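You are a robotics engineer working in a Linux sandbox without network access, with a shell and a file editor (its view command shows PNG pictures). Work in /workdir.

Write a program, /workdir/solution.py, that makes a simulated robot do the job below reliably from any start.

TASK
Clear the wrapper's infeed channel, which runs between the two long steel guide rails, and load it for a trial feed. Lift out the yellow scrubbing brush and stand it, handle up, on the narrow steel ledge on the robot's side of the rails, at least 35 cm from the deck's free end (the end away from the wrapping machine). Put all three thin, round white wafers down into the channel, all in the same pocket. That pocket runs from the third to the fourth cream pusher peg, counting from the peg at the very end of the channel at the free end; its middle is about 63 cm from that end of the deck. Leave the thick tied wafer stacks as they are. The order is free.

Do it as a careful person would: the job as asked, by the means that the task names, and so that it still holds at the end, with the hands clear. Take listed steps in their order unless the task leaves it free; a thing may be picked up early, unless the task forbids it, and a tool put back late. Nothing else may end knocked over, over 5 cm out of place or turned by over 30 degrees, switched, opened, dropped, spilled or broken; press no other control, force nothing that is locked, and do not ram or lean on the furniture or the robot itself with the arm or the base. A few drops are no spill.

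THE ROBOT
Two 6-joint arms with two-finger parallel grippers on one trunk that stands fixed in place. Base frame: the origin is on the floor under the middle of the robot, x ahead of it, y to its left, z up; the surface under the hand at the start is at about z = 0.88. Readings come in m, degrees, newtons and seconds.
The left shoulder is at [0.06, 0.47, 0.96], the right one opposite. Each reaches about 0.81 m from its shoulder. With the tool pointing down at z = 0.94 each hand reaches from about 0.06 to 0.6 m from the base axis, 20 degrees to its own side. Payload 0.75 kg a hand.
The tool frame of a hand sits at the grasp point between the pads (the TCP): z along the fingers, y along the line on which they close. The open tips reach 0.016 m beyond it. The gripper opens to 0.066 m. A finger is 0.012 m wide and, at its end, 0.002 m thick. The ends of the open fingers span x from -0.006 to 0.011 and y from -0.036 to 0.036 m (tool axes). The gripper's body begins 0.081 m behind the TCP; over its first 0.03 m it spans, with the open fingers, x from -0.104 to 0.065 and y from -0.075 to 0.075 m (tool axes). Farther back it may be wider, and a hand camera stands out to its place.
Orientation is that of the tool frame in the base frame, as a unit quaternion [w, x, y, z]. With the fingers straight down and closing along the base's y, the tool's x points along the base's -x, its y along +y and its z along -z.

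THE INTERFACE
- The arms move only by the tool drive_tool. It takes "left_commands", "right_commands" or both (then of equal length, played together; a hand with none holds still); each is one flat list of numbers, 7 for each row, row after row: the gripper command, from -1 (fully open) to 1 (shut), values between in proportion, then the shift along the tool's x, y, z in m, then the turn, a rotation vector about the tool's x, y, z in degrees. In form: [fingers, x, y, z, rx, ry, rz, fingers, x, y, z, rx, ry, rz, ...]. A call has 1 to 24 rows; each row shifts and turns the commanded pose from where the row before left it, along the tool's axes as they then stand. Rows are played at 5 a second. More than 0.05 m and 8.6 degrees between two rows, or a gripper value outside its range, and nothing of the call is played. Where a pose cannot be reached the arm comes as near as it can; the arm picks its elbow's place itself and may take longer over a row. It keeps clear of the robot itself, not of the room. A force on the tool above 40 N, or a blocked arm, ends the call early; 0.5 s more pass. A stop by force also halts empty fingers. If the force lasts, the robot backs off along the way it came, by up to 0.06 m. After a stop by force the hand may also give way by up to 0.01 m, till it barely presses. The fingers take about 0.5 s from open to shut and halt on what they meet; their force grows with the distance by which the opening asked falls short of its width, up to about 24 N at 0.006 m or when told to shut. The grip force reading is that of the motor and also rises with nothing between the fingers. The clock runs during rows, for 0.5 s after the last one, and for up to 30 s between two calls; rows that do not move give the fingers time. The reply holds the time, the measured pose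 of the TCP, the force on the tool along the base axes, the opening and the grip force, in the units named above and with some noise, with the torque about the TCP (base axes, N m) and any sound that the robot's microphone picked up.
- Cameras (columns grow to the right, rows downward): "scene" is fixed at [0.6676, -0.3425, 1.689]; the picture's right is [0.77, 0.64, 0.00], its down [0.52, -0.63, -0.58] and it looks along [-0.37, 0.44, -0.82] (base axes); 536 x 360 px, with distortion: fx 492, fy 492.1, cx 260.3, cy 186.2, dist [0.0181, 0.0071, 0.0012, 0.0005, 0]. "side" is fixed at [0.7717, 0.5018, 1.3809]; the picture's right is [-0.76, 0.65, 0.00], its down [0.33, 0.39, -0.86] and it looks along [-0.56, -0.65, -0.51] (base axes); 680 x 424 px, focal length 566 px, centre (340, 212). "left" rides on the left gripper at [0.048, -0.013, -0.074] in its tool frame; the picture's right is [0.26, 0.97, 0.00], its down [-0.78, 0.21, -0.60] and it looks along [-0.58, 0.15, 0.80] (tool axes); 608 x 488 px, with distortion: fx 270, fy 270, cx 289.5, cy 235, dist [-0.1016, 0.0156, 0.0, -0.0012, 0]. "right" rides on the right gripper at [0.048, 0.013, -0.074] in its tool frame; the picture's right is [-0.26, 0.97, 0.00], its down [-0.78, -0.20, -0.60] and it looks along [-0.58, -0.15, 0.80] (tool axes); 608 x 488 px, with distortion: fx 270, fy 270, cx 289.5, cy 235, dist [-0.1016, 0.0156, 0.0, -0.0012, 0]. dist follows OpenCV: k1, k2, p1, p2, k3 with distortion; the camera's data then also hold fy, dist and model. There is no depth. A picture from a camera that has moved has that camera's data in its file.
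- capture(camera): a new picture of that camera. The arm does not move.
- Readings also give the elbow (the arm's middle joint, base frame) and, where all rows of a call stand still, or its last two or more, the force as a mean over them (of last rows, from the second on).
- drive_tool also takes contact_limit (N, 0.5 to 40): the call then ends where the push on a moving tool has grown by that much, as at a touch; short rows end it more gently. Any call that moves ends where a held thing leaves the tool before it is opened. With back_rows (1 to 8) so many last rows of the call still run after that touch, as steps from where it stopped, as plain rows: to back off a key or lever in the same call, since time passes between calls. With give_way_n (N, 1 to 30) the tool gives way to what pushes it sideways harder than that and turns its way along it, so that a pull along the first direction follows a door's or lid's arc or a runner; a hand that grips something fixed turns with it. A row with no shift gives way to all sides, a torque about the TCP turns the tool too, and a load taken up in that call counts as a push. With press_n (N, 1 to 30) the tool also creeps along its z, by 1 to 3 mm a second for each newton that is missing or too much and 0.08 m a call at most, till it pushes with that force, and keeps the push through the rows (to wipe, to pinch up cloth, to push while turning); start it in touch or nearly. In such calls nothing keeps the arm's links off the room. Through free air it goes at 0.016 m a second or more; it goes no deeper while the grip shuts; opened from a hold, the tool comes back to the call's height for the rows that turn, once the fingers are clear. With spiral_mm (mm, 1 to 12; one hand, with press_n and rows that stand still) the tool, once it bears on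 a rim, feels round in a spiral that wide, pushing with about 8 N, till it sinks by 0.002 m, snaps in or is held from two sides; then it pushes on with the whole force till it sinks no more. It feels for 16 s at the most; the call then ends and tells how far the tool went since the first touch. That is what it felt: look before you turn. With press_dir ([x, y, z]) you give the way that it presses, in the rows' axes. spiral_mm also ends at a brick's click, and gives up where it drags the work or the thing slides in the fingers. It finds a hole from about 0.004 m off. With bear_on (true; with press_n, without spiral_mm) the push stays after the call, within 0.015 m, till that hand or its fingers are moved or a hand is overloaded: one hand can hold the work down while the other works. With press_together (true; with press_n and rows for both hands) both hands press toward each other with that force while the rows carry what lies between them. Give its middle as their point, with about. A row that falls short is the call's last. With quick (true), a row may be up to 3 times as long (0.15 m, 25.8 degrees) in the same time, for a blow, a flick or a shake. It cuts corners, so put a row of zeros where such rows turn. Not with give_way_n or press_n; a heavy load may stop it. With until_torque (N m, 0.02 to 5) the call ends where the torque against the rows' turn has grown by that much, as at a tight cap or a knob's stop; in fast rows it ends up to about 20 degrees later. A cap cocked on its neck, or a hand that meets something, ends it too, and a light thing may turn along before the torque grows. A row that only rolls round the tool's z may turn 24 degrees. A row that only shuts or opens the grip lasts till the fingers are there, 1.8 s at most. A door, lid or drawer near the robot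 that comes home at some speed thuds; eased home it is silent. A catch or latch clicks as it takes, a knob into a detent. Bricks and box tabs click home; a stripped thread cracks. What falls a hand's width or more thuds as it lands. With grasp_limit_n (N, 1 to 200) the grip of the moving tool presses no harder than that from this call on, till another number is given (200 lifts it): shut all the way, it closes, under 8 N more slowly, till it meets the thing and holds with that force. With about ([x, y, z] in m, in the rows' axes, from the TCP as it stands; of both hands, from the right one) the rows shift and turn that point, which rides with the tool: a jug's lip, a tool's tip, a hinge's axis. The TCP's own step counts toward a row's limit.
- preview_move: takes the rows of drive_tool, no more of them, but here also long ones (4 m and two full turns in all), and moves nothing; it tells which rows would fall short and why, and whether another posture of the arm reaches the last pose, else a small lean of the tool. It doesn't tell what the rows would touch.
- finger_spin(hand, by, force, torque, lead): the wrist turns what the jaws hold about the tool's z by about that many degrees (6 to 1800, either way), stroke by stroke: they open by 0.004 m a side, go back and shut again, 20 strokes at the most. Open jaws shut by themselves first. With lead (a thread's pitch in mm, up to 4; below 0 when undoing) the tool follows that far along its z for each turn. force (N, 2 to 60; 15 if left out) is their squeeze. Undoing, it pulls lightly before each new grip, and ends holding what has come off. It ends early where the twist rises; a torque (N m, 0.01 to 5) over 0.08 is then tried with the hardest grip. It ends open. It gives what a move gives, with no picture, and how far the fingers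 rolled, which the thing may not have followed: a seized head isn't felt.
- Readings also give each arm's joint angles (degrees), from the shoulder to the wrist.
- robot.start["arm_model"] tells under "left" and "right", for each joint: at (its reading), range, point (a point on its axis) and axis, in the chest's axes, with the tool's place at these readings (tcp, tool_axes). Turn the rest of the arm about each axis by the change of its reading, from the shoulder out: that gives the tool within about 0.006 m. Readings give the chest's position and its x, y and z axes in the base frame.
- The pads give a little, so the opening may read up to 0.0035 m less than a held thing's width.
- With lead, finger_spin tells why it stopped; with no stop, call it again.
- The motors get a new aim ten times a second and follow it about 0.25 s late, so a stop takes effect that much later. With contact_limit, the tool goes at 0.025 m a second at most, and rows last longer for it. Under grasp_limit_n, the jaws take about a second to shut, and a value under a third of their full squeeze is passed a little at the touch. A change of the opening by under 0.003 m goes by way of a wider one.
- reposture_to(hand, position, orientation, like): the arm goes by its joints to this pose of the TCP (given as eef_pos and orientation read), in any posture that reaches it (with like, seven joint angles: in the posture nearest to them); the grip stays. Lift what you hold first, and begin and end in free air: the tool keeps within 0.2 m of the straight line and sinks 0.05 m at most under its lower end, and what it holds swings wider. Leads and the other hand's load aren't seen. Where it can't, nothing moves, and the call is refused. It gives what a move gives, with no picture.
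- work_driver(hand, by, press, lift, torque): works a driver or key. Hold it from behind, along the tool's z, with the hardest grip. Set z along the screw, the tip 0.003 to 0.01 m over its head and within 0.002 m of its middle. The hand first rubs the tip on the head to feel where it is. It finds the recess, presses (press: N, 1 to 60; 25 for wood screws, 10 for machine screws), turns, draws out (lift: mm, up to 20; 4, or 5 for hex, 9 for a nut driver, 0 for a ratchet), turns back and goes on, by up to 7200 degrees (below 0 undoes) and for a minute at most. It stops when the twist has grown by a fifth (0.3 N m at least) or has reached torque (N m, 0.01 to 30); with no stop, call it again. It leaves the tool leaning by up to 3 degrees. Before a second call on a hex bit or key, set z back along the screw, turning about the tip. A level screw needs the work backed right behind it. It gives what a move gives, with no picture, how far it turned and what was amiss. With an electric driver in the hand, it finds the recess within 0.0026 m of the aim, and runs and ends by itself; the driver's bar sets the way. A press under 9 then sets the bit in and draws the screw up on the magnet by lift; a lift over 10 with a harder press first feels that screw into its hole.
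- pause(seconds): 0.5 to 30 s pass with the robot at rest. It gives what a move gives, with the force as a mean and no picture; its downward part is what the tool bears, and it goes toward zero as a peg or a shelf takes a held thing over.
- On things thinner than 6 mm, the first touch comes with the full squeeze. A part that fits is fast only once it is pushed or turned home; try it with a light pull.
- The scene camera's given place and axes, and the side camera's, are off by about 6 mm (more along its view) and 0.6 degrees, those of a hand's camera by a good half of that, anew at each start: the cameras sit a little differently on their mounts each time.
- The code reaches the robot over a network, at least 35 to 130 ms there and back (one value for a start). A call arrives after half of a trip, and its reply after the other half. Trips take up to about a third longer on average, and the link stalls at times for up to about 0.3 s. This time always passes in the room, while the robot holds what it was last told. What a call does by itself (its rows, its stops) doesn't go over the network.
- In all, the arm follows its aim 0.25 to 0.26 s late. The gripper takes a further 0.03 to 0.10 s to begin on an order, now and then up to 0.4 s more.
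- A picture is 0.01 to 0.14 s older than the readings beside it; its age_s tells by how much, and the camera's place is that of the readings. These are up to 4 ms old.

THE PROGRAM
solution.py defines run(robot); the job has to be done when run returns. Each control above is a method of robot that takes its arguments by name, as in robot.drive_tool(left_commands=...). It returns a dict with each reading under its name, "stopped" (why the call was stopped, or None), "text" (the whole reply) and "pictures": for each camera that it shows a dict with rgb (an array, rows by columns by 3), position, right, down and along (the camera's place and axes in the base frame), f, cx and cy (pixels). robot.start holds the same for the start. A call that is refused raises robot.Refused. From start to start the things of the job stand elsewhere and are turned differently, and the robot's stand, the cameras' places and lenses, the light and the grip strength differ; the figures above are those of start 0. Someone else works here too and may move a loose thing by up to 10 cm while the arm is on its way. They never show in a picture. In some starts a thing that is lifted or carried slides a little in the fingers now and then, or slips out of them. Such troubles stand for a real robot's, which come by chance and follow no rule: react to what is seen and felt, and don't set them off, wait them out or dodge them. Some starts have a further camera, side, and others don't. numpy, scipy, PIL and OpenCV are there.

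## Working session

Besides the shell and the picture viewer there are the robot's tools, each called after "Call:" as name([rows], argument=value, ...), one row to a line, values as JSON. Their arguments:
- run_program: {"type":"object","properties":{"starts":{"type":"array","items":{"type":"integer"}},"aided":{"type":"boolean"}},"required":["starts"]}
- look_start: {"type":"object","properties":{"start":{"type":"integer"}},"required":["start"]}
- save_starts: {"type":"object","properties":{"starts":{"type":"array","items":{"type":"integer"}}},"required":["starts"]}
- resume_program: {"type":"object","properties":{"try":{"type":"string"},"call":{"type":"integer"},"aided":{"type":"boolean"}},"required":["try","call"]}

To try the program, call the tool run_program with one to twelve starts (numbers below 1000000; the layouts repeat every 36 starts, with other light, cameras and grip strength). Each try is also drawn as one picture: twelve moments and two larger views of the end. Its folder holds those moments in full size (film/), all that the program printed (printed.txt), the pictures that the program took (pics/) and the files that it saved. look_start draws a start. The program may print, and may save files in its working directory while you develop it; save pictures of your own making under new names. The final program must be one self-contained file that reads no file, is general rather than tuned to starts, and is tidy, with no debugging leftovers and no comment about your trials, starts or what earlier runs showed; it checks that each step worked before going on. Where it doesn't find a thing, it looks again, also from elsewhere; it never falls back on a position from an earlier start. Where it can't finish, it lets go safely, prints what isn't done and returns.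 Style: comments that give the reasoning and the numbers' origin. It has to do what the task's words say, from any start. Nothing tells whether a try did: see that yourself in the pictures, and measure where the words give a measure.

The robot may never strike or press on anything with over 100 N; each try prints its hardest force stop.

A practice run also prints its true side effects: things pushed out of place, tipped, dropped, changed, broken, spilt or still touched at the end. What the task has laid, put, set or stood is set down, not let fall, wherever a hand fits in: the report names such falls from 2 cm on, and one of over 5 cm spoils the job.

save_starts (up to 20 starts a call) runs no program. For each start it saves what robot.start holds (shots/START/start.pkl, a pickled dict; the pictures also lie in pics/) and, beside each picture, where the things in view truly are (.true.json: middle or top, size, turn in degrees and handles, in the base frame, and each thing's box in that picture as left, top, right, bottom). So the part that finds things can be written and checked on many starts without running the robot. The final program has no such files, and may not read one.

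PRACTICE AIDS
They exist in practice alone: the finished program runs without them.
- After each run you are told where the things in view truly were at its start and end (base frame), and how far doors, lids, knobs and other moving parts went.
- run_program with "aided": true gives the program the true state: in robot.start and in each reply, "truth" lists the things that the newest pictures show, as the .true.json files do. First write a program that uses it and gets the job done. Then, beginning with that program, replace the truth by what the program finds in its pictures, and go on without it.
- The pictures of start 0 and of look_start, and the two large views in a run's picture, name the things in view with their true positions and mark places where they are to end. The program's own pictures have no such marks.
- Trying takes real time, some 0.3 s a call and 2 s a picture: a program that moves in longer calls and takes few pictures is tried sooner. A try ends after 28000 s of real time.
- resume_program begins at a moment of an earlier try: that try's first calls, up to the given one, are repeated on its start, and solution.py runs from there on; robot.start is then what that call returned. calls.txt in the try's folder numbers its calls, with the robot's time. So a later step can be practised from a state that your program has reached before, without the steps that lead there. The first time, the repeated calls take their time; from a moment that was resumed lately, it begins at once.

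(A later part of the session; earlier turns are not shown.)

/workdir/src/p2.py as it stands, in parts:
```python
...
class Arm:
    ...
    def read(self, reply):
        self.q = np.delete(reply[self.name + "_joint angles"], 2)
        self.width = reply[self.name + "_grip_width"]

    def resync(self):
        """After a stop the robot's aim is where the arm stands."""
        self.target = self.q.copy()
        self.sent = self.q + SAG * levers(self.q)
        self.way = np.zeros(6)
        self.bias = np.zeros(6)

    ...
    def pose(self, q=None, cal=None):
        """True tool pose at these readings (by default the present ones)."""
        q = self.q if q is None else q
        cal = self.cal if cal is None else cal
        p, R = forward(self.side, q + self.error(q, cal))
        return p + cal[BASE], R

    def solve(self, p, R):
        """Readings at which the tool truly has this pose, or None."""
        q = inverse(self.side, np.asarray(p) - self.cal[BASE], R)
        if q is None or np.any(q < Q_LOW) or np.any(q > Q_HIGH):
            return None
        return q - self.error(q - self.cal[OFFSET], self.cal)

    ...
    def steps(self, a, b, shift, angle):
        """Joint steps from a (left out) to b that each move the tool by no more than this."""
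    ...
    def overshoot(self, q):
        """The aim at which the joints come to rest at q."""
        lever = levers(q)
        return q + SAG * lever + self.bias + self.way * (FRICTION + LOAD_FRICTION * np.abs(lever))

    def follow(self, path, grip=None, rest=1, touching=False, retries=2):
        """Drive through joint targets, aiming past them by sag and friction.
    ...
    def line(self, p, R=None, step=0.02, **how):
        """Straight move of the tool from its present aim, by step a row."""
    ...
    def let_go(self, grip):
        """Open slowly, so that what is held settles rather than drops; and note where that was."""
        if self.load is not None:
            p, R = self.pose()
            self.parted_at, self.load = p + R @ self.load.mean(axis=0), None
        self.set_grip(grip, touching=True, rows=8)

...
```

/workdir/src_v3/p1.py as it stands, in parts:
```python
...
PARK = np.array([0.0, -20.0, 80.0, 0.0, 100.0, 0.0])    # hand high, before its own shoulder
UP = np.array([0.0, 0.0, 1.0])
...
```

Call:
resume_program(try="027_start574", call=242)

```text
start 574: the program ran to its end; ended at 429 s after 5 calls; force stops 0; side effects: none; picture: runs/031_start574/film.png
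truly, at the start (base frame, m): scrubbing brush middle [0.7, 0.272, 0.922], turned 90.0 degrees; rear ledge top [0.505, 0.57, 0.88], turned 90.0 degrees; single sago wafer middle [0.46, 0.301, 0.882], turned -97.0 degrees; single sago wafer middle [0.542, 0.053, 0.882], turned 87.0 degrees; single sago wafer middle [0.472, -0.057, 0.882], turned 119.0 degrees; chain pusher middle [0.7, 0.385, 0.882], slid to -0.0 (shut -0.104, open 0.004)
truly, at the end (base frame, m): scrubbing brush middle [0.535, 0.548, 0.922], turned 92.0 degrees; rear ledge top [0.505, 0.57, 0.88], turned 90.0 degrees; single sago wafer middle [0.702, 0.245, 0.887], turned -141.0 degrees; tail feed pocket top [0.7, 0.277, 0.88], turned 90.0 degrees; single sago wafer middle [0.703, 0.248, 0.882], turned 43.0 degrees; single sago wafer middle [0.702, 0.249, 0.891], turned 89.0 degrees
truly, parts that move: chain pusher slides from -104 (shut) to 4 (open) mm: -0 at the start, -0 to -0 on the way, -0 at the end; chain carrier slides from -578 (shut) to 1534 (open) mm: 0 at the start, 0 to 0 on the way, 0 at the end; chain carrier slides from -460 (shut) to 1653 (open) mm: 0 at the start, 0 to 0 on the way, 0 at the end; chain carrier slides from -363 (shut) to 1749 (open) mm: 0 at the start, 0 to 0 on the way, 0 at the end; chain pusher slides from -4 (shut) to 104 (open) mm: -0 at the start, -0 to -0 on the way, -0 at the end; chain carrier slides from -244 (shut) to 1868 (open) mm: 0 at the start, 0 to 0 on the way, 0 at the end
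start [  17.3   45.    47.9    9.3   51.2 -106. ] p [693.5 246.3 954.8] aim [693.5 246.3 954.8] w 0.0046 miss [0. 0. 0. 0. 0. 0.]
anchored [  17.3   45.    47.4    9.3   51.9 -106. ] p [693.  246.2 957. ] aim [693.5 246.3 954.8] w 0.0045 miss [ 0.   0.   0.5  0.  -0.7  0. ]
letgo [  17.3   45.    47.4    9.2   51.5 -106.1] p [694.2 246.3 957.8] aim [693.5 246.3 954.8] w 0.0206 miss [ 0.   0.   0.5  0.1 -0.3  0.1]
out [  14.2   42.3   52.    11.9   50.4 -110.4] p [693.1 277.1 959.3] aim [693.5 276.3 957.8] w 0.0206 miss [ 0.1  0.2 -0.1 -0.2 -0.2  0.2]
clear [  12.5   35.2   53.4   12.3   56.5 -111. ] p [ 673.3  297.7 1017.9] aim [ 673.5  296.3 1017.8] w 0.0206 miss [ 0.2  0.   0.1 -0.3 -0.3  0.4]
park [  0.1 -19.9  79.8  -0.4 100.    0.2] p [ 342.5  470.9 1225.4] aim [ 341.9  470.  1224.8] w 0.0206 miss [-0.1 -0.1  0.2  0.4  0.  -0.2]
```

```bash
cd /workdir; cat src/p1.py src/p2.py > solution.py; cat >> solution.py <<'E'

def run(robot):
    np.set_printoptions(precision=1, suppress=True, linewidth=200)
    class A(Arm):
        def __init__(s):
            s.robot, s.name, s.side, s.cal, s.grip, s.load = robot, 'left', 1, np.zeros(17), 1.0, None
            s.read(robot.start); s.resync()
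    a = A()
    a.sent = np.array([18.1, 45.9, 48.1, 8.9, 50.5, -106.8]); a.way = np.array([1., 1, 1, -1, -1, 1])
    a.target = a.solve(a.pose()[0] - UP * 0.007, a.pose()[1]); a.bias = a.sent - a.overshoot(a.target); print('bias', a.bias)
    def show(t): print(t, a.q, 'p', a.pose()[0] * 1000, 'aim', a.pose(a.target)[0] * 1000, 'w', a.width, 'miss', a.target - a.q, 'bias', a.bias)
    show('start')
    a.let_go(0.3636); show('letgo')
    a.line(a.pose(a.target)[0] + [0, 0.03, 0.003], step=0.003, touching=True); show('out')
    a.line(a.pose(a.target)[0] + [-0.02, 0.02, 0.06], step=0.012); show('clear')
    a.follow(a.steps(a.target, PARK, 0.035, 7.5)); show('park')
E
```

```text
(no output)
```

Call:
resume_program(try="027_start574", call=241)

```text
start 574: the program ran to its end; ended at 427 s after 4 calls; force stops 0; side effects: none; picture: runs/032_start574/film.png
truly, at the start (base frame, m): scrubbing brush middle [0.7, 0.272, 0.922], turned 90.0 degrees; rear ledge top [0.505, 0.57, 0.88], turned 90.0 degrees; single sago wafer middle [0.46, 0.301, 0.882], turned -97.0 degrees; single sago wafer middle [0.542, 0.053, 0.882], turned 87.0 degrees; single sago wafer middle [0.472, -0.057, 0.882], turned 119.0 degrees; chain pusher middle [0.7, 0.385, 0.882], slid to -0.0 (shut -0.104, open 0.004)
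truly, at the end (base frame, m): scrubbing brush middle [0.535, 0.548, 0.922], turned 92.0 degrees; rear ledge top [0.505, 0.57, 0.88], turned 90.0 degrees; single sago wafer middle [0.703, 0.244, 0.887], turned -138.0 degrees; tail feed pocket top [0.7, 0.277, 0.88], turned 90.0 degrees; single sago wafer middle [0.703, 0.248, 0.882], turned 43.0 degrees; single sago wafer middle [0.703, 0.246, 0.891], turned 87.0 degrees
truly, parts that move: chain pusher slides from -104 (shut) to 4 (open) mm: -0 at the start, -0 to -0 on the way, -0 at the end; chain carrier slides from -578 (shut) to 1534 (open) mm: 0 at the start, 0 to 0 on the way, 0 at the end; chain pusher slides from -4 (shut) to 104 (open) mm: -0 at the start, -0 to -0 on the way, -0 at the end; chain carrier slides from -460 (shut) to 1653 (open) mm: 0 at the start, 0 to 0 on the way, 0 at the end; chain carrier slides from -363 (shut) to 1749 (open) mm: 0 at the start, 0 to 0 on the way, 0 at the end
bias [ 0.6  1.1 -0.9 -0.   1.  -0.2]
start [  17.3   45.1   47.9    9.    51.  -106.5] p [694.3 247.  953.9] aim [694.3 247.  946.9] w 0.0045 miss [ 0.   0.1  1.1  0.2 -1.2 -0.3] bias [ 0.6  1.1 -0.9 -0.   1.  -0.2]
letgo [  17.6   45.9   48.8    8.9   50.6 -107. ] p [691.4 244.6 938.8] aim [694.3 247.  946.9] w 0.0215 miss [-0.3 -0.7  0.2  0.3 -0.8  0.2] bias [ 0.3  0.2 -1.1  0.   1.1 -0.1]
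out [  14.3   42.9   52.8   12.2   49.5 -111.9] p [692.6 275.6 948.6] aim [694.3 277.  949.9] w 0.0215 miss [-0.  -0.1  0.2 -0.5 -0.6  0.9] bias [ 0.3  0.2 -1.1  0.   1.1 -0.1]
clear [  12.8   35.7   53.9   12.    56.  -112.1] p [ 673.1  295.4 1009.5] aim [ 674.3  297.  1009.9] w 0.0215 miss [-0.1 -0.4  1.  -0.1 -1.4  0.6] bias [ 0.3  0.  -0.6  0.   0.4 -0.1]
park [ -0.4 -19.5  79.   -0.1 100.8  -0.7] p [ 342.2  472.3 1227.1] aim [ 341.9  470.  1224.8] w 0.0215 miss [ 0.4 -0.5  1.   0.1 -0.8  0.7] bias [ 0.5 -0.2 -0.1  0.1  0.   0.2]
```

```bash
cd /workdir; cat src/p3.py src/p4.py src/p5.py
```

```text
# --------------------------------------------------------------------------
# Pictures
# --------------------------------------------------------------------------

# Where the left hand's own fingers stand in its picture, open and shut, in
# pixels; the right hand's picture is the mirror image.
OPEN_FINGERS = [[(0, 168), (212, 140), (222, 175), (100, 450), (60, 488), (0, 488)],
                [(360, 200), (385, 185), (530, 285), (608, 290), (608, 488), (395, 488)]]
SHUT_FINGERS = [[(295, 170), (385, 232), (500, 238), (550, 288), (608, 400), (608, 488), (0, 488),
                 (0, 420), (55, 355), (70, 268), (122, 203), (235, 205)]]
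# Outline of an open finger's end as its camera sees it, in tool axes.
FINGER_OUTLINE = np.array([[0.0126, 0.0475, -0.0076], [0.009, 0.033, 0.0164],
                           [-0.0012, 0.0329, 0.0164], [-0.0158, 0.0369, -0.0246]])
# The middle of the part of the picture that the fingers leave free, in tool axes (left hand).
FREE_AXIS = np.array([-0.2, 0.06, 0.98])


def picture_axes(picture):
    return np.column_stack([picture["right"], picture["down"], picture["along"]])


def sample(image, uv):
    """Values of a one-channel image at pixels uv; NaN outside it."""
    return map_coordinates(image, [uv[..., 1], uv[..., 0]], order=1, cval=np.nan)


class View:
    """One picture. That of a hand camera takes its pose from the arm's latest calibration."""

    def __init__(self, picture, arm=None):
        self.arm = arm
        rgb = np.asarray(picture["rgb"], np.uint8)
        self.K = np.array([[picture["f"], 0, picture["cx"]],
                           [0, picture.get("fy", picture["f"]), picture["cy"]], [0, 0, 1]], float)
        self.dist = np.asarray(picture.get("dist", np.zeros(5)), float)
        self.eye, self.axes = np.asarray(picture["position"], float), picture_axes(picture)
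        self.rgb = rgb
        hidden = np.zeros(rgb.shape[:2], np.uint8)
        if arm is not None:
            R = self.axes @ arm.eye_axes.T
            self.q = inverse(arm.side, self.eye - R @ arm.eye, R)
            for outline in OPEN_FINGERS if arm.width > OPENING / 2 else SHUT_FINGERS:
                cv2.fillPoly(hidden, [np.array(outline, np.int32)], 1)
            if arm.side < 0:
                hidden = hidden[:, np.clip(579 - np.arange(hidden.shape[1]), 0, None)]
            # A mount that is some millimetres off moves the fingers by this many pixels.
            hidden = cv2.dilate(np.ascontiguousarray(hidden), np.ones((29, 29), np.uint8))
            self.refresh()
        # The weakest colour channel tells white from both steel and yellow. Cameras differ
        # in brightness, so it is scaled to the brightest that this camera has shown.
        white = rgb.min(axis=2)
        level = max(np.percentile(white, 99.7), 50.0)
        if arm is not None:
            level = arm.white_level = max(level, 0.9 * arm.white_level)
        self.white = np.where(hidden, np.nan, white / level).astype(np.float32)
        # Yellow has red and green alike and little blue, in the shade too: +1 on the brush, -1 off
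        # it. Its highlights are paler, and its mirror images in the steel paler still.
        red, green, blue = np.moveaxis(rgb / level, 2, 0)
        strength = (green - blue - np.maximum(red - 1.45 * green, 0)) / (np.minimum(green, 0.7) + 0.01)
        yellow = np.where(red < 0.9 * green, -1, np.clip((strength - 0.3) / 0.1, -1, 1))
        # What is nearly black may be a finger in front of it, and so says nothing.
        self.yellow = np.where(rgb.max(axis=2) < 0.25 * level, 0, yellow).astype(np.float32)

    def yellow_rays(self):
        """Directions (camera's axes) and yellowness of every third pixel of every third row."""
        rows, columns = np.nonzero(self.yellow[::3, ::3])
        xy = cv2.undistortPoints(3.0 * np.column_stack([columns, rows])[:, None], self.K, self.dist)[:, 0]
        rays = at_height(xy, 1.0).astype(np.float32)
        return rays / np.linalg.norm(rays, axis=1, keepdims=True), self.yellow[3 * rows, 3 * columns]

    def refresh(self):
        self.eye, self.axes = camera_pose(self.arm, self.q, self.arm.cal)

    def pixels(self, directions):
        """Pixels of directions in the camera's axes; far outside for those beside or behind it."""
        depth = np.maximum(directions[..., 2], 1e-6)
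        x, y = directions[..., 0] / depth, directions[..., 1] / depth
        k1, k2, p1, p2, k3 = self.dist
        r2 = np.minimum(x * x + y * y, 4.0)
        radial = 1 + r2 * (k1 + r2 * (k2 + r2 * k3))
        u = x * radial + 2 * p1 * x * y + p2 * (r2 + 2 * x * x)
        v = y * radial + 2 * p2 * x * y + p1 * (r2 + 2 * y * y)
        uv = np.stack([u, v], -1) * np.diag(self.K)[:2] + self.K[:2, 2]
        return np.where(r2[..., None] < 4.0, uv, -10.0)

    def directions(self, points):
        return (points - self.eye) @ self.axes

    def look_up(self, image, points):
        """Values of one of this view's images at points of the room; NaN where not in view."""
        return sample(image, self.pixels(self.directions(points)))

    def on_plane(self, directions, z):
        """Where directions in the camera's axes meet the level plane at height z."""
        rays = directions @ self.axes.T
        return self.eye + rays * ((z - self.eye[2]) / rays[..., 2])[..., None]

    def steepness(self, points):
        """Sine of the angle at which the camera looks down on the points."""
        d = self.eye - points
        return d[..., 2] / np.linalg.norm(d, axis=-1)


def camera_pose(arm, q, cal):
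    p, R = arm.pose(q, cal)
    return p + R @ (arm.eye + cal[CAM_SHIFT]), R @ arm.eye_axes @ matrix(cal[CAM_TURN])


def grid(x_range, y_range, step, z):
    x, y = np.meshgrid(np.arange(*x_range, step), np.arange(*y_range, step), indexing="ij")
    return np.stack([x, y, np.full(x.shape, z)], -1)


def viewpoints(arm, target, distance, tilts):
    """Arm postures that show the target past the fingers: (joints, camera's place, tool axes)."""
    free = frame(FREE_AXIS * [1, arm.side, 1], [0, 1.0, 0])
    for tilt, heading, roll in itertools.product(tilts, range(0, 360, 30), range(0, 360, 30)):
        sight = aim(heading, 90 - tilt)
        R = frame(sight, aim(roll, 0)) @ free.T
        eye = target - sight * distance
        q = arm.solve(eye - R @ arm.eye, R)
        if q is not None and abs(q[3]) < 110 and q[4] > 30:
            yield q, eye, R


def fit_mount(view):
    """Shift of a hand camera on its mount, from where its open fingers show in the picture."""
    arm = view.arm
    points, along = [], []
    for mirror in ([1, 1, 1], [1, -1, 1]):
        for a, b, count in zip(FINGER_OUTLINE, FINGER_OUTLINE[1:], (8, 3, 10)):
            for t in np.linspace(0.15, 0.85, count):
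                points.append((a + (b - a) * t) * mirror)
                along.append((b - a) * mirror * mirror[1])
    points = np.array(points)

    def shown(p):
        return view.pixels((p - arm.eye) @ arm.eye_axes)

    tangent = shown(points + 0.01 * np.array(along)) - shown(points)
    outward = tangent[:, ::-1] * [-1, 1] / np.linalg.norm(tangent, axis=1, keepdims=True)
    # The fingers are nearly black, so their edge is best seen in the log of the brightness.
    image = cv2.GaussianBlur(np.log(view.rgb.max(axis=2) + 10.0), (0, 0), 0.8)
    shifts = np.array(list(itertools.product(np.arange(-0.012, 0.0121, 0.001), repeat=3)))
    uv = shown(points - shifts[:, None])
    contrast = sample(image, uv + 2.5 * outward) - sample(image, uv - 2.5 * outward)
    shift = shifts[np.nan_to_num(np.clip(contrast, -0.3, 0.6)).mean(axis=1).argmax()]
    reach = np.arange(-4, 4.1, 0.5)
    for _ in range(2):
        uv = shown(points - shift)
        profile = sample(image, uv[:, None] + outward[:, None] * reach[:, None])
        rise = np.nan_to_num(profile[:, 2:] - profile[:, :-2])
        edge, sharp = uv + outward * reach[1:-1][rise.argmax(axis=1), None], rise.max(axis=1) > 0.15
        shift = least_squares(
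            lambda t: np.r_[((shown(points - t) - edge) * outward).sum(axis=1) * sharp, t / 0.003],
            shift, loss="soft_l1", x_scale=1e-3).x
    return shift


# --------------------------------------------------------------------------
# Finding wafers and lines
# --------------------------------------------------------------------------

RIM = DECK + 0.003      # height of a lying wafer's outline as seen from above
WHITE = 0.72            # a wafer is at least this bright, on the scale of View.white,
SHADED = 0.58           # or this between the rails


def fit_disc(view, centre, z, share, white=WHITE):
    """Centre and apparent radius of the wafer near centre, from its outline; None if none shows there.

    Lamps mirrored in the steel are as white as a wafer, but their edge is soft
    and not round, so a sharp round rim is asked for over this share of the way round.
    """
    spokes = ring(48)
    radii = np.arange(0.022, 0.0521, 0.0005)
    spot = at_height(centre, z)
    pixel = np.linalg.norm(view.eye - spot) / view.K[0, 0]
    for _ in range(2):
        profile = view.look_up(view.white, at_height(centre + spokes[:, None] * radii[:, None], z))
        # How much darker it gets within about two pixels, along each spoke.
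        sigma = max(0.7 * pixel, 0.0006) / 0.0005
        drop = np.nan_to_num(-gaussian_filter1d(profile, sigma, axis=1, order=1) * sigma * 2.5)
        drop[~(np.roll(profile, int(2.5 * sigma), axis=1) > white)] = 0
        sharp = drop.max(axis=1) > 0.06
        if sharp.mean() < share:
            return None
        rim = (centre + spokes * radii[drop.argmax(axis=1), None])[sharp]
        fit = least_squares(lambda c: (np.linalg.norm(rim - c[:2], axis=1) - c[2]) * 1000,
                            np.r_[centre, WAFER_R], loss="cauchy", x_scale=1e-3)
        centre, radius = fit.x[:2], fit.x[2]
    on_rim = np.sum(np.abs(fit.fun) < 1.2 + 500 * pixel) / len(spokes)
    face = view.look_up(view.white, at_height(centre + np.vstack([ring(16) * r for r in (0.01, 0.02, 0.028)]), z))
    face = face[np.isfinite(face)]
    # Tied stacks are white too, but striped, so the face has to be even.
    if on_rim < share or abs(radius - WAFER_R) > 0.0045 or np.mean(face > white) < 0.9:
        return None
    return centre, radius


def find_discs(view, x_range, z=RIM, share=0.55, white=WHITE):
    """The same of all wafers that lie flat with their outline at height z, within x_range."""
    step = 0.002
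    pad = 22                # cells round the centres' range, for the rims
    points = grid(x_range + np.array([-pad, pad]) * step, view.eye[1] + np.array([-0.54, 0.54]), step, z)
    plane = view.look_up(view.white, points)
    plane[view.steepness(points) < 0.5] = np.nan
    points = points[pad:-pad, pad:-pad]
    rows, columns = points.shape[:2]
    score = np.zeros((rows, columns), np.float32)
    for spoke in ring(20):
        # Bright just inside a wafer's rim and darker just outside it.
        inner, outer = (plane[i:i + rows, j:j + columns]
                        for i, j in np.round(pad + np.outer([0.031, 0.043], spoke) / step).astype(int))
        score += np.nan_to_num(np.clip((inner - outer) / 0.1, -1, 1)) * (inner > white) / 20
    score = cv2.GaussianBlur(score, (0, 0), 1.5)
    discs = []
    while score.max() > share - 0.15:
        peak = points[np.unravel_index(score.argmax(), score.shape)][:2]
        score[np.linalg.norm(points[..., :2] - peak, axis=-1) < 0.04] = 0
        disc = fit_disc(view, peak, z, share, white)
        if disc is not None and all(np.linalg.norm(disc[0] - other) > 0.02 for other, _ in discs):
            discs.append(disc)
    return discs


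def rises(view, xs, ys):
    """How sharply the deck plane gets brighter toward +x: a row over xs for each stretch about ys.

    The deck's edge and the rail's foot both show as such a rise: from the floor to
    the steel, and from the dark mirror image of the rail to the rail itself.
    """
    x, y, dy = np.meshgrid(xs, ys, np.linspace(-0.015, 0.015, 13), indexing="ij")
    points = np.stack([x, y + dy, np.full(x.shape, DECK)], -1)
    profile = np.log(view.look_up(view.white, points).mean(axis=2).T + 0.1)
    middle = points[len(xs) // 2, :, 6]
    profile[view.steepness(middle) < 0.55] = np.nan
    pixel = np.median(np.linalg.norm(middle - view.eye, axis=1)) / view.K[0, 0]
    sigma = max(0.6 * pixel, 0.0005) / (xs[1] - xs[0])
    return np.nan_to_num(gaussian_filter1d(profile, sigma, axis=1, order=1) * sigma * 2.5)


def shows_line(view, cx, X):
    """From the robot's side the deck's front hides its edge; from beyond, the rail hides its foot."""
    return view.eye[0] > cx + EDGE - 0.03 if X == EDGE else view.eye[0] < cx + RAIL_FOOT - 0.03


def find_line(view, cx, X, gate, ys=None):
    """Points on the line at X, one for each stretch of it that shows within gate of its expected place."""
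    ys = view.eye[1] + np.arange(-0.3, 0.31, 0.04) if ys is None else np.asarray(ys)
    xs = cx + X + np.arange(-gate - 0.005, gate + 0.005, 0.00025)
    rise = rises(view, xs, ys)
    best = rise.argmax(axis=1)
    good = (rise.max(axis=1) > 0.1) & (np.abs(xs[best] - cx - X) < gate) & shows_line(view, cx, X)
    return at_height(np.column_stack([xs[best], ys])[good], DECK)


def find_centre_line(views, rough):
    """cx, as the place where most stretches show both lines at their known distance."""
    step = 0.001
    xs = rough + np.arange(-0.40, 0.0, step)
    candidates = rough + np.arange(-0.1, 0.1, step)
    score = np.zeros(len(candidates))
    for view in views:
        rise = rises(view, xs, view.eye[1] + np.arange(-0.3, 0.31, 0.04))
        votes = maximum_filter1d(np.clip(rise, 0, 0.25), 7, axis=1).sum(axis=0)
        for X in (EDGE, RAIL_FOOT):
            score += np.interp(candidates + X, xs, votes)
    return candidates[gaussian_filter1d(score, 2).argmax()]


def find_pocket(views, cx):
    """y of the pocket's middle, and whether both the pegs and the deck's free end bear it out.

    The pegs give the place to within whole pitches; the free end gives the count.
    """
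    ys = np.arange(-1.15, 0.9, 0.001)
    pegs, ends, lines = np.zeros(len(ys)), np.zeros(len(ys)), []
    for view in views:
        # A peg's top is a bright spot on the centre line, darker 9 mm to either side.
        x, y = np.meshgrid(cx + np.linspace(-0.002, 0.002, 5), ys, indexing="ij")
        points = np.stack([x, y, np.full(x.shape, RAIL_TOP - 0.007)], -1)
        line = gaussian_filter1d(view.look_up(view.white, points).mean(axis=0), 1.5)
        spot = np.nan_to_num(line - np.maximum(np.roll(line, 9), np.roll(line, -9)))
        pegs += np.clip(spot / 0.2, 0, 1) * (view.steepness(points[0]) > 0.55)
        # The free end is a straight step from the floor up to brighter steel, across the ledge.
        x, y = np.meshgrid(cx + np.linspace(-0.26, -0.16, 15), ys, indexing="ij")
        points = np.stack([x, y, np.full(x.shape, DECK)], -1)
        strip = np.log(view.look_up(view.white, points) + 0.1)
        step = np.nan_to_num(np.roll(strip, -4, axis=1) - np.roll(strip, 4, axis=1))
        ends += np.clip(np.median(step, axis=0) / 0.12, 0, 1) * (view.steepness(points[7]) > 0.55)
        lines += [p[1] for X in (EDGE, RAIL_FOOT) for p in find_line(view, cx, X, 0.003)]
    pegs, ends = (gaussian_filter1d(maximum_filter1d(np.minimum(votes, 2), 7), 2) for votes in (pegs, ends))
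    candidates = np.arange(-0.45, 0.5, 0.001)
    comb = sum(np.interp(candidates + Y, ys, pegs) for Y in PEGS)
    end = np.interp(candidates + FREE_END, ys, ends)
    # Mirror images make steps too, but the deck's long lines run on past those.
    beyond = np.searchsorted(np.sort(lines), candidates + FREE_END - 0.03)
    best = np.argmax(comb + 2 * end - 0.3 * beyond)
    return candidates[best], comb[best] > 1.5 and end[best] > 0.5


# --------------------------------------------------------------------------
# Finding the brush
# --------------------------------------------------------------------------

# The brush's yellow parts: x runs toward its pointed end, z up from the bristle tips.
# The back is a plate (half its width along x), the handle a tube about this line.
BRUSH_OUTLINE = np.array([(-0.081, 0.0175), (-0.073, 0.0235), (0.04, 0.031), (0.063, 0.022), (0.081, 0.003)])
BRUSH_TUBE = subdivide([[-0.062, 0, 0.045], [-0.062, 0, 0.065], [-0.054, 0, BRUSH_HANDLE],
                        [0.034, 0, BRUSH_HANDLE], [0.045, 0, 0.065], [0.045, 0, 0.045]], 0.007)
# For clearances it is two boxes: the body, which is bristles and back, and the handle's arch.
BRUSH_BOXES = np.array([[[-0.082, -0.03, 0.0], [0.082, 0.03, 0.038]],
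                        [[-0.075, -0.012, 0.038], [0.058, 0.012, BRUSH_TOP]]])
BRUSH_PARTS = [box_skin(low, high, 0.024) for low, high in BRUSH_BOXES]
BRUSH_SKIN = np.vstack(BRUSH_PARTS)


def brush_overlap(view, p, R):
    """Yellow pixels less other pixels within the brush's outline, were it at this pose; and their count."""
    rays, values = view.yellow_rays
    eye, to_brush = (view.eye - p) @ R, (view.axes.T @ R).astype(np.float32)

    def meets(rays, centres, radius):
        d = np.atleast_2d(centres) - eye
        return (rays @ (to_brush @ d.T).astype(np.float32)
                > np.sqrt(np.maximum((d * d).sum(axis=1) - radius ** 2, 0))).any(axis=1)

    def crosses(rays, z):
        reach = (z - eye[2]) / np.where(rays[:, 2], rays[:, 2], 1e-9)
        x, y = (eye[:2] + rays[:, :2] * reach[:, None]).T
        return (reach > 0) & (np.abs(y) < np.interp(x, *BRUSH_OUTLINE.T, left=0, right=0))

    near = meets(rays, UP * BRUSH_MIDDLE, 0.085) | (np.linalg.norm(eye) < 0.15)
    rays, values = rays[near], values[near]
    inside = meets(rays, BRUSH_TUBE, 0.012)
    rays = rays @ to_brush
    inside |= crosses(rays, 0.029) | crosses(rays, 0.036)
    if eye[2] < 0.0:        # from beneath, the bristles hide what is behind them
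        inside &= ~(crosses(rays, 0.005) | crosses(rays, 0.018))
    return 9 * float(values[inside].sum()), 9 * int(inside.sum())


def yellow_patch(view):
    """Points, at the brush's height, of the largest yellow patch about the machine."""
    step = 0.004
    points = grid((0.15, 0.95), (-0.9, 0.9), step, DECK + BRUSH_MIDDLE + 0.008)
    mask = (view.look_up(view.yellow, points) > 0.3) & (view.steepness(points) > 0.35)
    mask = cv2.morphologyEx(mask.astype(np.uint8), cv2.MORPH_CLOSE, np.ones((3, 3), np.uint8))
    count, labels, stats, _ = cv2.connectedComponentsWithStats(mask)
    # The brush covers about 0.01 square metres; allow for a part hidden and for a slanted view.
    sizes = [area if 0.003 < area * step ** 2 < 0.04 else 0 for area in stats[1:, cv2.CC_STAT_AREA]]
    return points[labels == 1 + np.argmax(sizes)] if count > 1 and max(sizes) else None


def climb(score, x, steps, halvings=3):
    """Pattern search for the highest score."""
    best, steps = score(x), np.array(steps, float)
    for _ in range(halvings + 1):
        better = True
        while better:
            better = False
            for move in np.vstack([np.diag(steps), -np.diag(steps)]):
                if move.any() and (value := score(x + move)) > best:
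                    x, best, better = x + move, value, True
        steps /= 2
    return x, best


def brush_pose(x):
    """Pose from (x, y, z of its middle, heading, roll about its length, pitch)."""
    R = turn(2, x[3]) @ turn(1, x[5]) @ turn(0, x[4])
    return x[:3] - R[:, 2] * BRUSH_MIDDLE, R


def fit_brush(views):
    """Pose of the brush that best explains the yellow in views from several sides, and how well (0 to 1)."""
    seen = [(view, patch) for view in views if (patch := yellow_patch(view)) is not None]
    if len(seen) < 2:
        return None, 0.0
    patch = max((patch for _, patch in seen), key=len)
    length = np.linalg.svd(patch - patch.mean(axis=0), full_matrices=False)[2][0]
    heading = np.degrees(np.arctan2(length[1], length[0]))
    # The search starts where the lines of sight to the patches come closest.
    rays = [unit(patch.mean(axis=0) - view.eye) for view, patch in seen]
    aside = [np.eye(3) - np.outer(ray, ray) for ray in rays]
    middle = np.linalg.lstsq(sum(aside), sum(M @ view.eye for M, (view, _) in zip(aside, seen)), rcond=None)[0]

    def score(x):
        return sum(brush_overlap(view, *brush_pose(x))[0] for view in views)

    def best(height, rolls, steps):
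        return max((climb(score, np.r_[middle[:2], height, heading + flip, roll, 0], steps)
                    for flip in (0, 180) for roll in rolls), key=lambda fit: fit[1])

    standing = best(DECK + BRUSH_MIDDLE, [0], [0.008, 0.008, 0, 8, 0, 0])
    fallen = best(middle[2] - 0.005, [0, 50, -50, 105, -105, 180], [0.008, 0.008, 0.008, 8, 16, 8])
    # Three more freedoms always fit a little better, so they have to fit clearly better.
    x, match = fallen if fallen[1] > 1.06 * standing[1] else standing
    pose = brush_pose(x)
    return pose, match / max(1, sum(brush_overlap(view, *pose)[1] for view in views))


def fit_held_brush(view, hold):
    """The brush's pose in the tool's axes, found afresh from hold, the one it had last.

    Between the pads it can only slide, roll about its handle and swing about the closing line.
    """
    tool_p, tool_R = view.arm.pose(view.q)
    along = hold[1][:, 0]
    outward = unit(np.cross(along, [0, 1.0, 0]))

    def pose(x):
        R = turn(1, x[3]) @ hold[1] @ turn(0, x[2])
        return hold[0] + (hold[1] - R)[:, 2] * BRUSH_HANDLE + outward * x[0] + along * x[1], R

    def score(x):
        p, R = pose(x)
        match, _ = brush_overlap(view, tool_p + tool_R @ p, tool_R @ R)
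        # Seen so close, a slide along the handle hardly shows; a pixel or two of width must pay for it.
        return match - 1e5 * abs(x[1])

    fits = [climb(score, np.array([0, 0, roll, 0.0]), [0.006, 0.008, 10, 6], 2) for roll in (0, -25, 25)]
    return pose(max(fits, key=lambda fit: fit[1])[0])


# --------------------------------------------------------------------------
# Calibration
# --------------------------------------------------------------------------

def group(sightings, gate):
    """Sort sightings (view, directions of four points round a rim) into wafers: lists of those within gate."""
    groups, middles = [], []
    for view, rim in sorted(sightings, key=lambda s: (s[0].axes @ unit(s[1][0]))[2]):    # steepest first
        spot = view.on_plane(rim, RIM).mean(axis=0)
        distances = [np.inf if any(v is view for v, _ in members) else np.linalg.norm(middle - spot)
                     for members, middle in zip(groups, middles)]
        if distances and min(distances) < gate:
            k = int(np.argmin(distances))
            groups[k].append((view, rim))
            middles[k] = middles[k] + (spot - middles[k]) / len(groups[k])
        else:
            groups.append([(view, rim)])
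            middles.append(spot)
    return groups, middles


def adjust(arms, views, groups, middles, marks, cx):
    """Fit both arms' calibrations, and cx, so that all the views agree and the wafers have their true size.

    groups are the sightings of each wafer, about its middle; marks are points (view, direction, X)
    on the deck's long lines. Returns cx and the typical miss that is left, in m.
    """
    sightings = [sighting for members in groups for sighting in members]
    wafer = np.array([k for k, members in enumerate(groups) for _ in members], int)
    camera = np.array([arms.index(v.arm) for v, _ in sightings], int)
    seen = [(v, d, RIM) for v, rim in sightings for d in rim] + [(v, d, DECK) for v, d, _ in marks]
    on_rims, line_x = 4 * len(sightings), np.array([X for _, _, X in marks])
    which = np.array([views.index(v) for v, _, _ in seen], int)
    directions, heights = np.array([s[1] for s in seen]), np.array([s[2] for s in seen])
    # A quarter of a pixel, more where the view is slanted, and a little for the joints' play.
    noise = np.array([0.0003 + (v.eye[2] - z) / v.K[0, 0] * 0.25 / (v.axes @ unit(d))[2] ** 2 for v, d, z in seen])
    # A radius is free of that play. Points along one line share much of their error, so each counts for less.
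    noise = np.r_[np.outer([1, 1, 0.6], noise[:on_rims:4]).ravel(),
                  noise[on_rims:] * np.where(line_x == EDGE, 1.5, 2.5)]
    joints = np.array([v.q for v in views])
    owned = [np.array([v.arm is arm for v in views]) for arm in arms]
    size = len(SPREAD)

    # The unknowns are each arm's calibration in units of SPREAD, and then in mm: how much too large each
    # camera shows a white disc, how far off the rail's foot shows among its mirror images, cx, and the wafers.
    def misses(x):
        eyes, axes = np.zeros((len(views), 3)), np.zeros((len(views), 3, 3))
        for k, arm in enumerate(arms):
            cal = arm.cal_prior + x[k * size:(k + 1) * size] * SPREAD
            eyes[owned[k]], axes[owned[k]] = camera_pose(arm, joints[owned[k]], cal)
        rays = np.einsum("nij,nj->ni", axes[which], directions)
        p = eyes[which] + rays * ((heights - eyes[which, 2]) / rays[:, 2])[:, None]
        bloom, foot, line, places = np.split(x[2 * size:] / 1000, [2, 3, 4])
        rims = p[:on_rims, :2].reshape(-1, 4, 2)
        centres = rims.mean(axis=1)
        radii = np.linalg.norm(rims - centres[:, None], axis=2).mean(axis=1)
        return np.r_[(centres - places.reshape(-1, 2)[wafer]).T.ravel(),
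                     radii - WAFER_R - bloom[camera],
                     p[on_rims:, 0] - line_x - line - foot * (line_x == RAIL_FOOT)]

    # A quarter of a pixel of bloom is 0.2 mm. The loose hold on cx only tells while no line has been found.
    expected = np.r_[np.zeros(2 * size + 3), cx * 1000]
    spread = np.r_[np.ones(2 * size), 0.2, 0.2, 3, 100]
    start = np.concatenate([(arm.cal - arm.cal_prior) / SPREAD for arm in arms] + [expected[-4:]]
                           + [middle[:2] * 1000 for middle in middles])
    fit = least_squares(lambda x: np.r_[misses(x) / noise, (x[:len(spread)] - expected) / spread],
                        start, loss="soft_l1", max_nfev=25)
    for k, arm in enumerate(arms):
        arm.cal = arm.cal_prior + fit.x[k * size:(k + 1) * size] * SPREAD
    for view in views:
        view.refresh()
    return fit.x[2 * size + 3] / 1000, float(np.median(np.abs(misses(fit.x))))
```

```bash
cd /workdir; cat src/p6.py
```

```text
# --------------------------------------------------------------------------
# What is where
# --------------------------------------------------------------------------

# Calibration views, for the left arm (y is mirrored for the right): the point looked at
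# (X, y), the distance, where the camera should be from that point, and the hand's roll.
# They vary height, slant and roll, since that is what tells the joints' offsets apart.
SURVEY = [((-0.21, 0.42), 0.32, (-0.03, 0.00), 0),
          ((0.00, 0.25), 0.30, (-0.08, 0.03), 0),
          ((-0.21, 0.15), 0.31, (0.00, 0.02), 0),
          ((-0.21, -0.08), 0.32, (-0.04, 0.12), -20),
          ((-0.21, 0.00), 0.25, (0.03, 0.12), -90),
          ((-0.21, 0.05), 0.22, (-0.15, 0.00), -90),
          ((-0.20, 0.10), 0.25, (-0.10, -0.02), 180),
          ((-0.20, 0.05), 0.28, (0.05, 0.10), 160)]


class Watch:
    """Keeps track, with the cameras, of the machine, the wafers and the brush."""

    def __init__(self, robot):
        self.robot = robot
        self.left, self.right = self.arms = [Arm(robot, "left"), Arm(robot, "right")]
        self.active = None          # the arm that is away from its parking place
        self.cx = self.y0 = None
        self.wafers = []            # centres of the wafers that lie flat on the ledge or the near rail
        self.loaded = 0             # how many are in the pocket
        self.brush = None           # its pose, while it is not in a hand
        self.brush_measured = False     # whether that pose was seen, or is only supposed

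    def boxes(self, brush=True):
        if self.y0 is None:
            return UNKNOWN_ROOM
        boxes = machine_boxes(self.cx, self.y0)
        if brush and self.brush is not None:
            p, R = self.brush
            parts = [p + part @ R.T for part in BRUSH_PARTS]
            boxes = np.vstack([boxes, [[part.min(axis=0), part.max(axis=0)] for part in parts]])
        return boxes

    def surface(self, centre):
        """Height of what a wafer lies on, and x of that surface's edge on the robot's side."""
        if centre[0] - self.cx > RAIL_FOOT - 0.015:
            return RAIL_TOP, self.cx + RAIL_FOOT
        return DECK, self.cx + EDGE

    def on_wafer(self, centre, offsets=0.0):
        """A lying wafer's centre, or points offset from it, at the height of its outline."""
        return at_height(centre + offsets, self.surface(centre)[0] + RIM - DECK)

    def go(self, arm, q, grip=None):
        """Travel with one arm; the other is parked first, so the two never share the room."""
        if self.active is not arm:
            self.park()
        self.active = arm
        arm.travel(q, self.boxes(), grip)

    def park(self):
        if self.active is not None:
            self.active.travel(PARK, self.boxes(), grip=-1)
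            self.active = None

    def snap(self, arm):
        return View(self.robot.capture(camera=arm.name)["pictures"][arm.name], arm)

    def look(self, arm, target, distance=0.28, offset=(0.0, 0.0), roll=None, unlike=(), grip=-1):
        """A picture of the target, or None if this arm cannot show it.

        The camera stands as near to offset from above the target as the arm allows,
        and away from where the views in unlike were taken.
        """
        def cost(option):
            q, eye, R = option
            c = np.linalg.norm((eye - target)[:2] - offset) / 0.05 + np.abs(q - arm.q).max() / 60
            if roll is not None:
                c += np.linalg.norm(R[:, 1] - aim(90 + roll * arm.side, 0)) / 0.2
            return c + sum(max(0.0, 0.12 - np.linalg.norm(eye - view.eye)) / 0.015 for view in unlike)

        target, skin, boxes = np.asarray(target, float), hand_skin(OPENING), self.boxes()
        for q, _, _ in sorted(viewpoints(arm, target, distance, (6, 18, 30, 42)), key=cost):
            if arm.gap(q, skin, boxes) > 0.035:
                self.go(arm, q, grip)
                return self.snap(arm)
        return None

    def look_with_either(self, target, **how):
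        """The same with the arm that is at work, or else the nearer one."""
        nearer = self.arms if target[1] > 0 else self.arms[::-1]
        at_work = [self.active] if self.active and target[1] * self.active.side > -0.08 else []
        for arm in at_work + nearer:
            view = self.look(arm, target, **how)
            if view is not None:
                return view
        raise Setback("neither camera can be brought to see there")

    def survey(self):
        """Calibrate both arms, and find the machine, the pocket and the wafers."""
        for arm in self.arms:
            arm.travel(PARK, UNKNOWN_ROOM, grip=-1)
        self.active = None
        rough, views = self.rough_centre_line()
        for arm in self.arms:
            for (X, y), distance, (dx, dy), roll in SURVEY:
                views.append(self.look(arm, [rough + X, y * arm.side, DECK], distance, (dx, dy * arm.side), roll))
        views = [view for view in views if view is not None]
        for arm in self.arms:
            shifts = [fit_mount(view) for view in views if view.arm is arm]
            arm.cal_prior[CAM_SHIFT] = arm.cal[CAM_SHIFT] = np.median(shifts, axis=0)
        for view in views:
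            view.refresh()
        # Wafers alone make the views agree well enough for the lines to be found.
        for gate in (0.05, 0.02):
            self.calibrate(views, rough, gate, None)
        cx = self.calibrate(views, find_centre_line(views, rough), 0.01, 0.012)

        # The pocket is believed only once the supposed free end has been looked at squarely.
        y0, _ = find_pocket(views, cx)
        for attempt in range(5):
            view = self.look(self.right, [cx - 0.21, y0 + FREE_END, DECK], 0.3, (0.0, 0.06), 0,
                             unlike=views[len(views) - attempt:])
            views += [view] if view is not None else []
            cx = self.calibrate(views, cx, 0.006, 0.004)
            supposed, (y0, sure) = y0, find_pocket(views, cx)
            if sure and abs(y0 - supposed) < 0.05:
                break
            view = self.look(self.right, [cx, y0 + PEGS[1], RAIL_TOP], 0.25, unlike=views[-4:])
            views += [view] if view is not None else []
        else:
            raise Setback("the pegs and the deck's free end were not made out")
        self.cx, self.y0 = cx, y0
        for view in views:
            self.note_wafers(view)

    def rough_centre_line(self):
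        """A first idea of cx from the brush, which lies in the channel; and the hand views it took."""
        patch, views = yellow_patch(View(self.robot.capture(camera="scene")["pictures"]["scene"])), []
        # 0.55 m ahead is as far as a hand camera can be brought over the bench.
        for arm, y in ((self.left, 0.15), (self.right, -0.15), (self.right, -0.45), (self.left, 0.45)):
            if patch is None:
                views.append(self.look(arm, [0.55, y, DECK], 0.36, (-0.15, 0.0), 0))
                patch = yellow_patch(views[-1]) if views[-1] is not None else None
        if patch is None:
            raise Setback("the brush and its channel were not found")
        return float(np.median(patch[:, 0])), views

    def calibrate(self, views, cx, wafer_gate, line_gate):
        """One round of the fit, with the wafers and lines that agree to within these gates; returns cx."""
        sightings = [(view, view.directions(at_height(centre + ring(4) * radius, RIM)))
                     for view in views for centre, radius in find_discs(view, cx + np.array([-0.32, -0.08]))]
        marks = [(view, view.directions(point), X)
                 for view in views for X in (EDGE, RAIL_FOOT) if line_gate
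                 for point in find_line(view, cx, X, line_gate)]
        if not marks and not sightings:
            return cx
        cx, miss = adjust(self.arms, views, *group(sightings, wafer_gate), marks, cx)
        if line_gate and (len(marks) < 30 or miss > 0.002):
            raise Setback("the pictures of the deck do not agree")
        return cx

    def note_wafers(self, view):
        """Bring the list of wafers up to date; returns those seen in this view."""
        seen = [centre for level, X in ((DECK, [EDGE - 0.005, RAIL_FOOT - 0.03]), (RAIL_TOP, [RAIL_FOOT, -WALL]))
                for centre, _ in find_discs(view, self.cx + np.array(X), level + RIM - DECK)
                if FREE_END < centre[1] - self.y0 < 0.6 and self.surface(centre)[0] == level]
        kept = []
        for centre in self.wafers:
            # A wafer is struck off when it shows a little way off, or when its place is plainly bare.
            face = view.look_up(view.white, self.on_wafer(centre, ring(12) * 0.02))
            bare = np.mean(face < WHITE - 0.1) > 0.4 and view.steepness(self.on_wafer(centre)) > 0.6
            if not bare and all(np.linalg.norm(centre - other) > 0.05 for other in seen):
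                kept.append(centre)
        self.wafers = kept + seen
        return seen

    def forget_wafer(self, near):
        self.wafers = [centre for centre in self.wafers if np.linalg.norm(centre - near) > 0.04]

    def find_wafer(self, arm, near, view=None):
        """Where the wafer supposed to be near this point is now, and the view that shows it."""
        tried = []
        for _ in range(4):
            if view is None:
                view = self.look(arm, self.on_wafer(near), 0.2, unlike=tried, grip=arm.grip)
            if view is None:
                break
            seen = [centre for centre in self.note_wafers(view) if np.linalg.norm(centre - near) < 0.04]
            if seen:
                return seen[0], view
            if not any(np.linalg.norm(centre - near) < 0.04 for centre in self.wafers):
                break
            tried, view = tried + [view], None      # in a lamp's glare: look from elsewhere
        self.forget_wafer(near)
        raise Setback("a wafer is not where it was")

    def search_ledge(self, wanted, sides=3):
        """Look along the ledge and the near rail, each time from another side, till this many wafers are known."""
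        for offset in ((0.0, 0.03), (-0.09, -0.08), (0.06, 0.1))[:sides]:
            for y in sorted((-0.55, -0.33, -0.11, 0.11, 0.33, 0.55), key=lambda y: abs(y + 0.01) + 0.5 * (y > 0)):
                if len(self.wafers) >= wanted:
                    return
                if FREE_END < y - self.y0 < 0.6:
                    target = [self.cx - 0.19, y, DECK]
                    self.note_wafers(self.look_with_either(target, distance=0.3, offset=offset, roll=0))

    def lies_in_pocket(self, count):
        """Whether the uppermost of count wafers is seen to lie flat in the pocket."""
        tried = []
        for _ in range(3):
            view = self.look_with_either([self.cx, self.y0, DECK], distance=0.24, unlike=tried)
            self.note_wafers(view)
            # Part of its rim is hidden by the near rail or lies against the wafers beneath.
            discs = find_discs(view, self.cx + np.array([-0.008, 0.008]), RIM + WAFER_T * (count - 1), 0.4, SHADED)
            if any(abs(x - self.cx) < 0.012 and abs(y - self.y0) < PEG_PITCH / 2 - 0.03 for (x, y), _ in discs):
                return True
            tried.append(view)
        return False

    def find_brush(self):
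        """Make sure that the brush is where it was; else find it, and measure it from two sides."""
        places = [] if self.brush is None else [self.brush[0][:2]]
        places += [[self.cx + X, self.y0 + Y] for Y in (0.0, -0.25, 0.25, 0.45, -0.5) for X in (0.0, -0.19)]
        for place in places:
            view = self.look_with_either(at_height(place, RAIL_TOP), distance=0.3, roll=0)
            if self.brush_measured:
                match, count = brush_overlap(view, *self.brush)
                if count > 2000 and match > 0.75 * count:
                    return
            self.brush_measured = False
            patch = yellow_patch(view)
            if patch is None:
                continue
            views = []
            for _ in range(3):
                views.append(self.look_with_either(patch.mean(axis=0), distance=0.26, unlike=views))
                pose, quality = fit_brush(views)
                if quality > 0.7 and pose[1][2, 2] == 1:        # standing; any other pose takes a third view
                    break
            if quality > 0.6:
                self.brush, self.brush_measured = pose, True
                return
        raise Setback("the brush was not found")
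```

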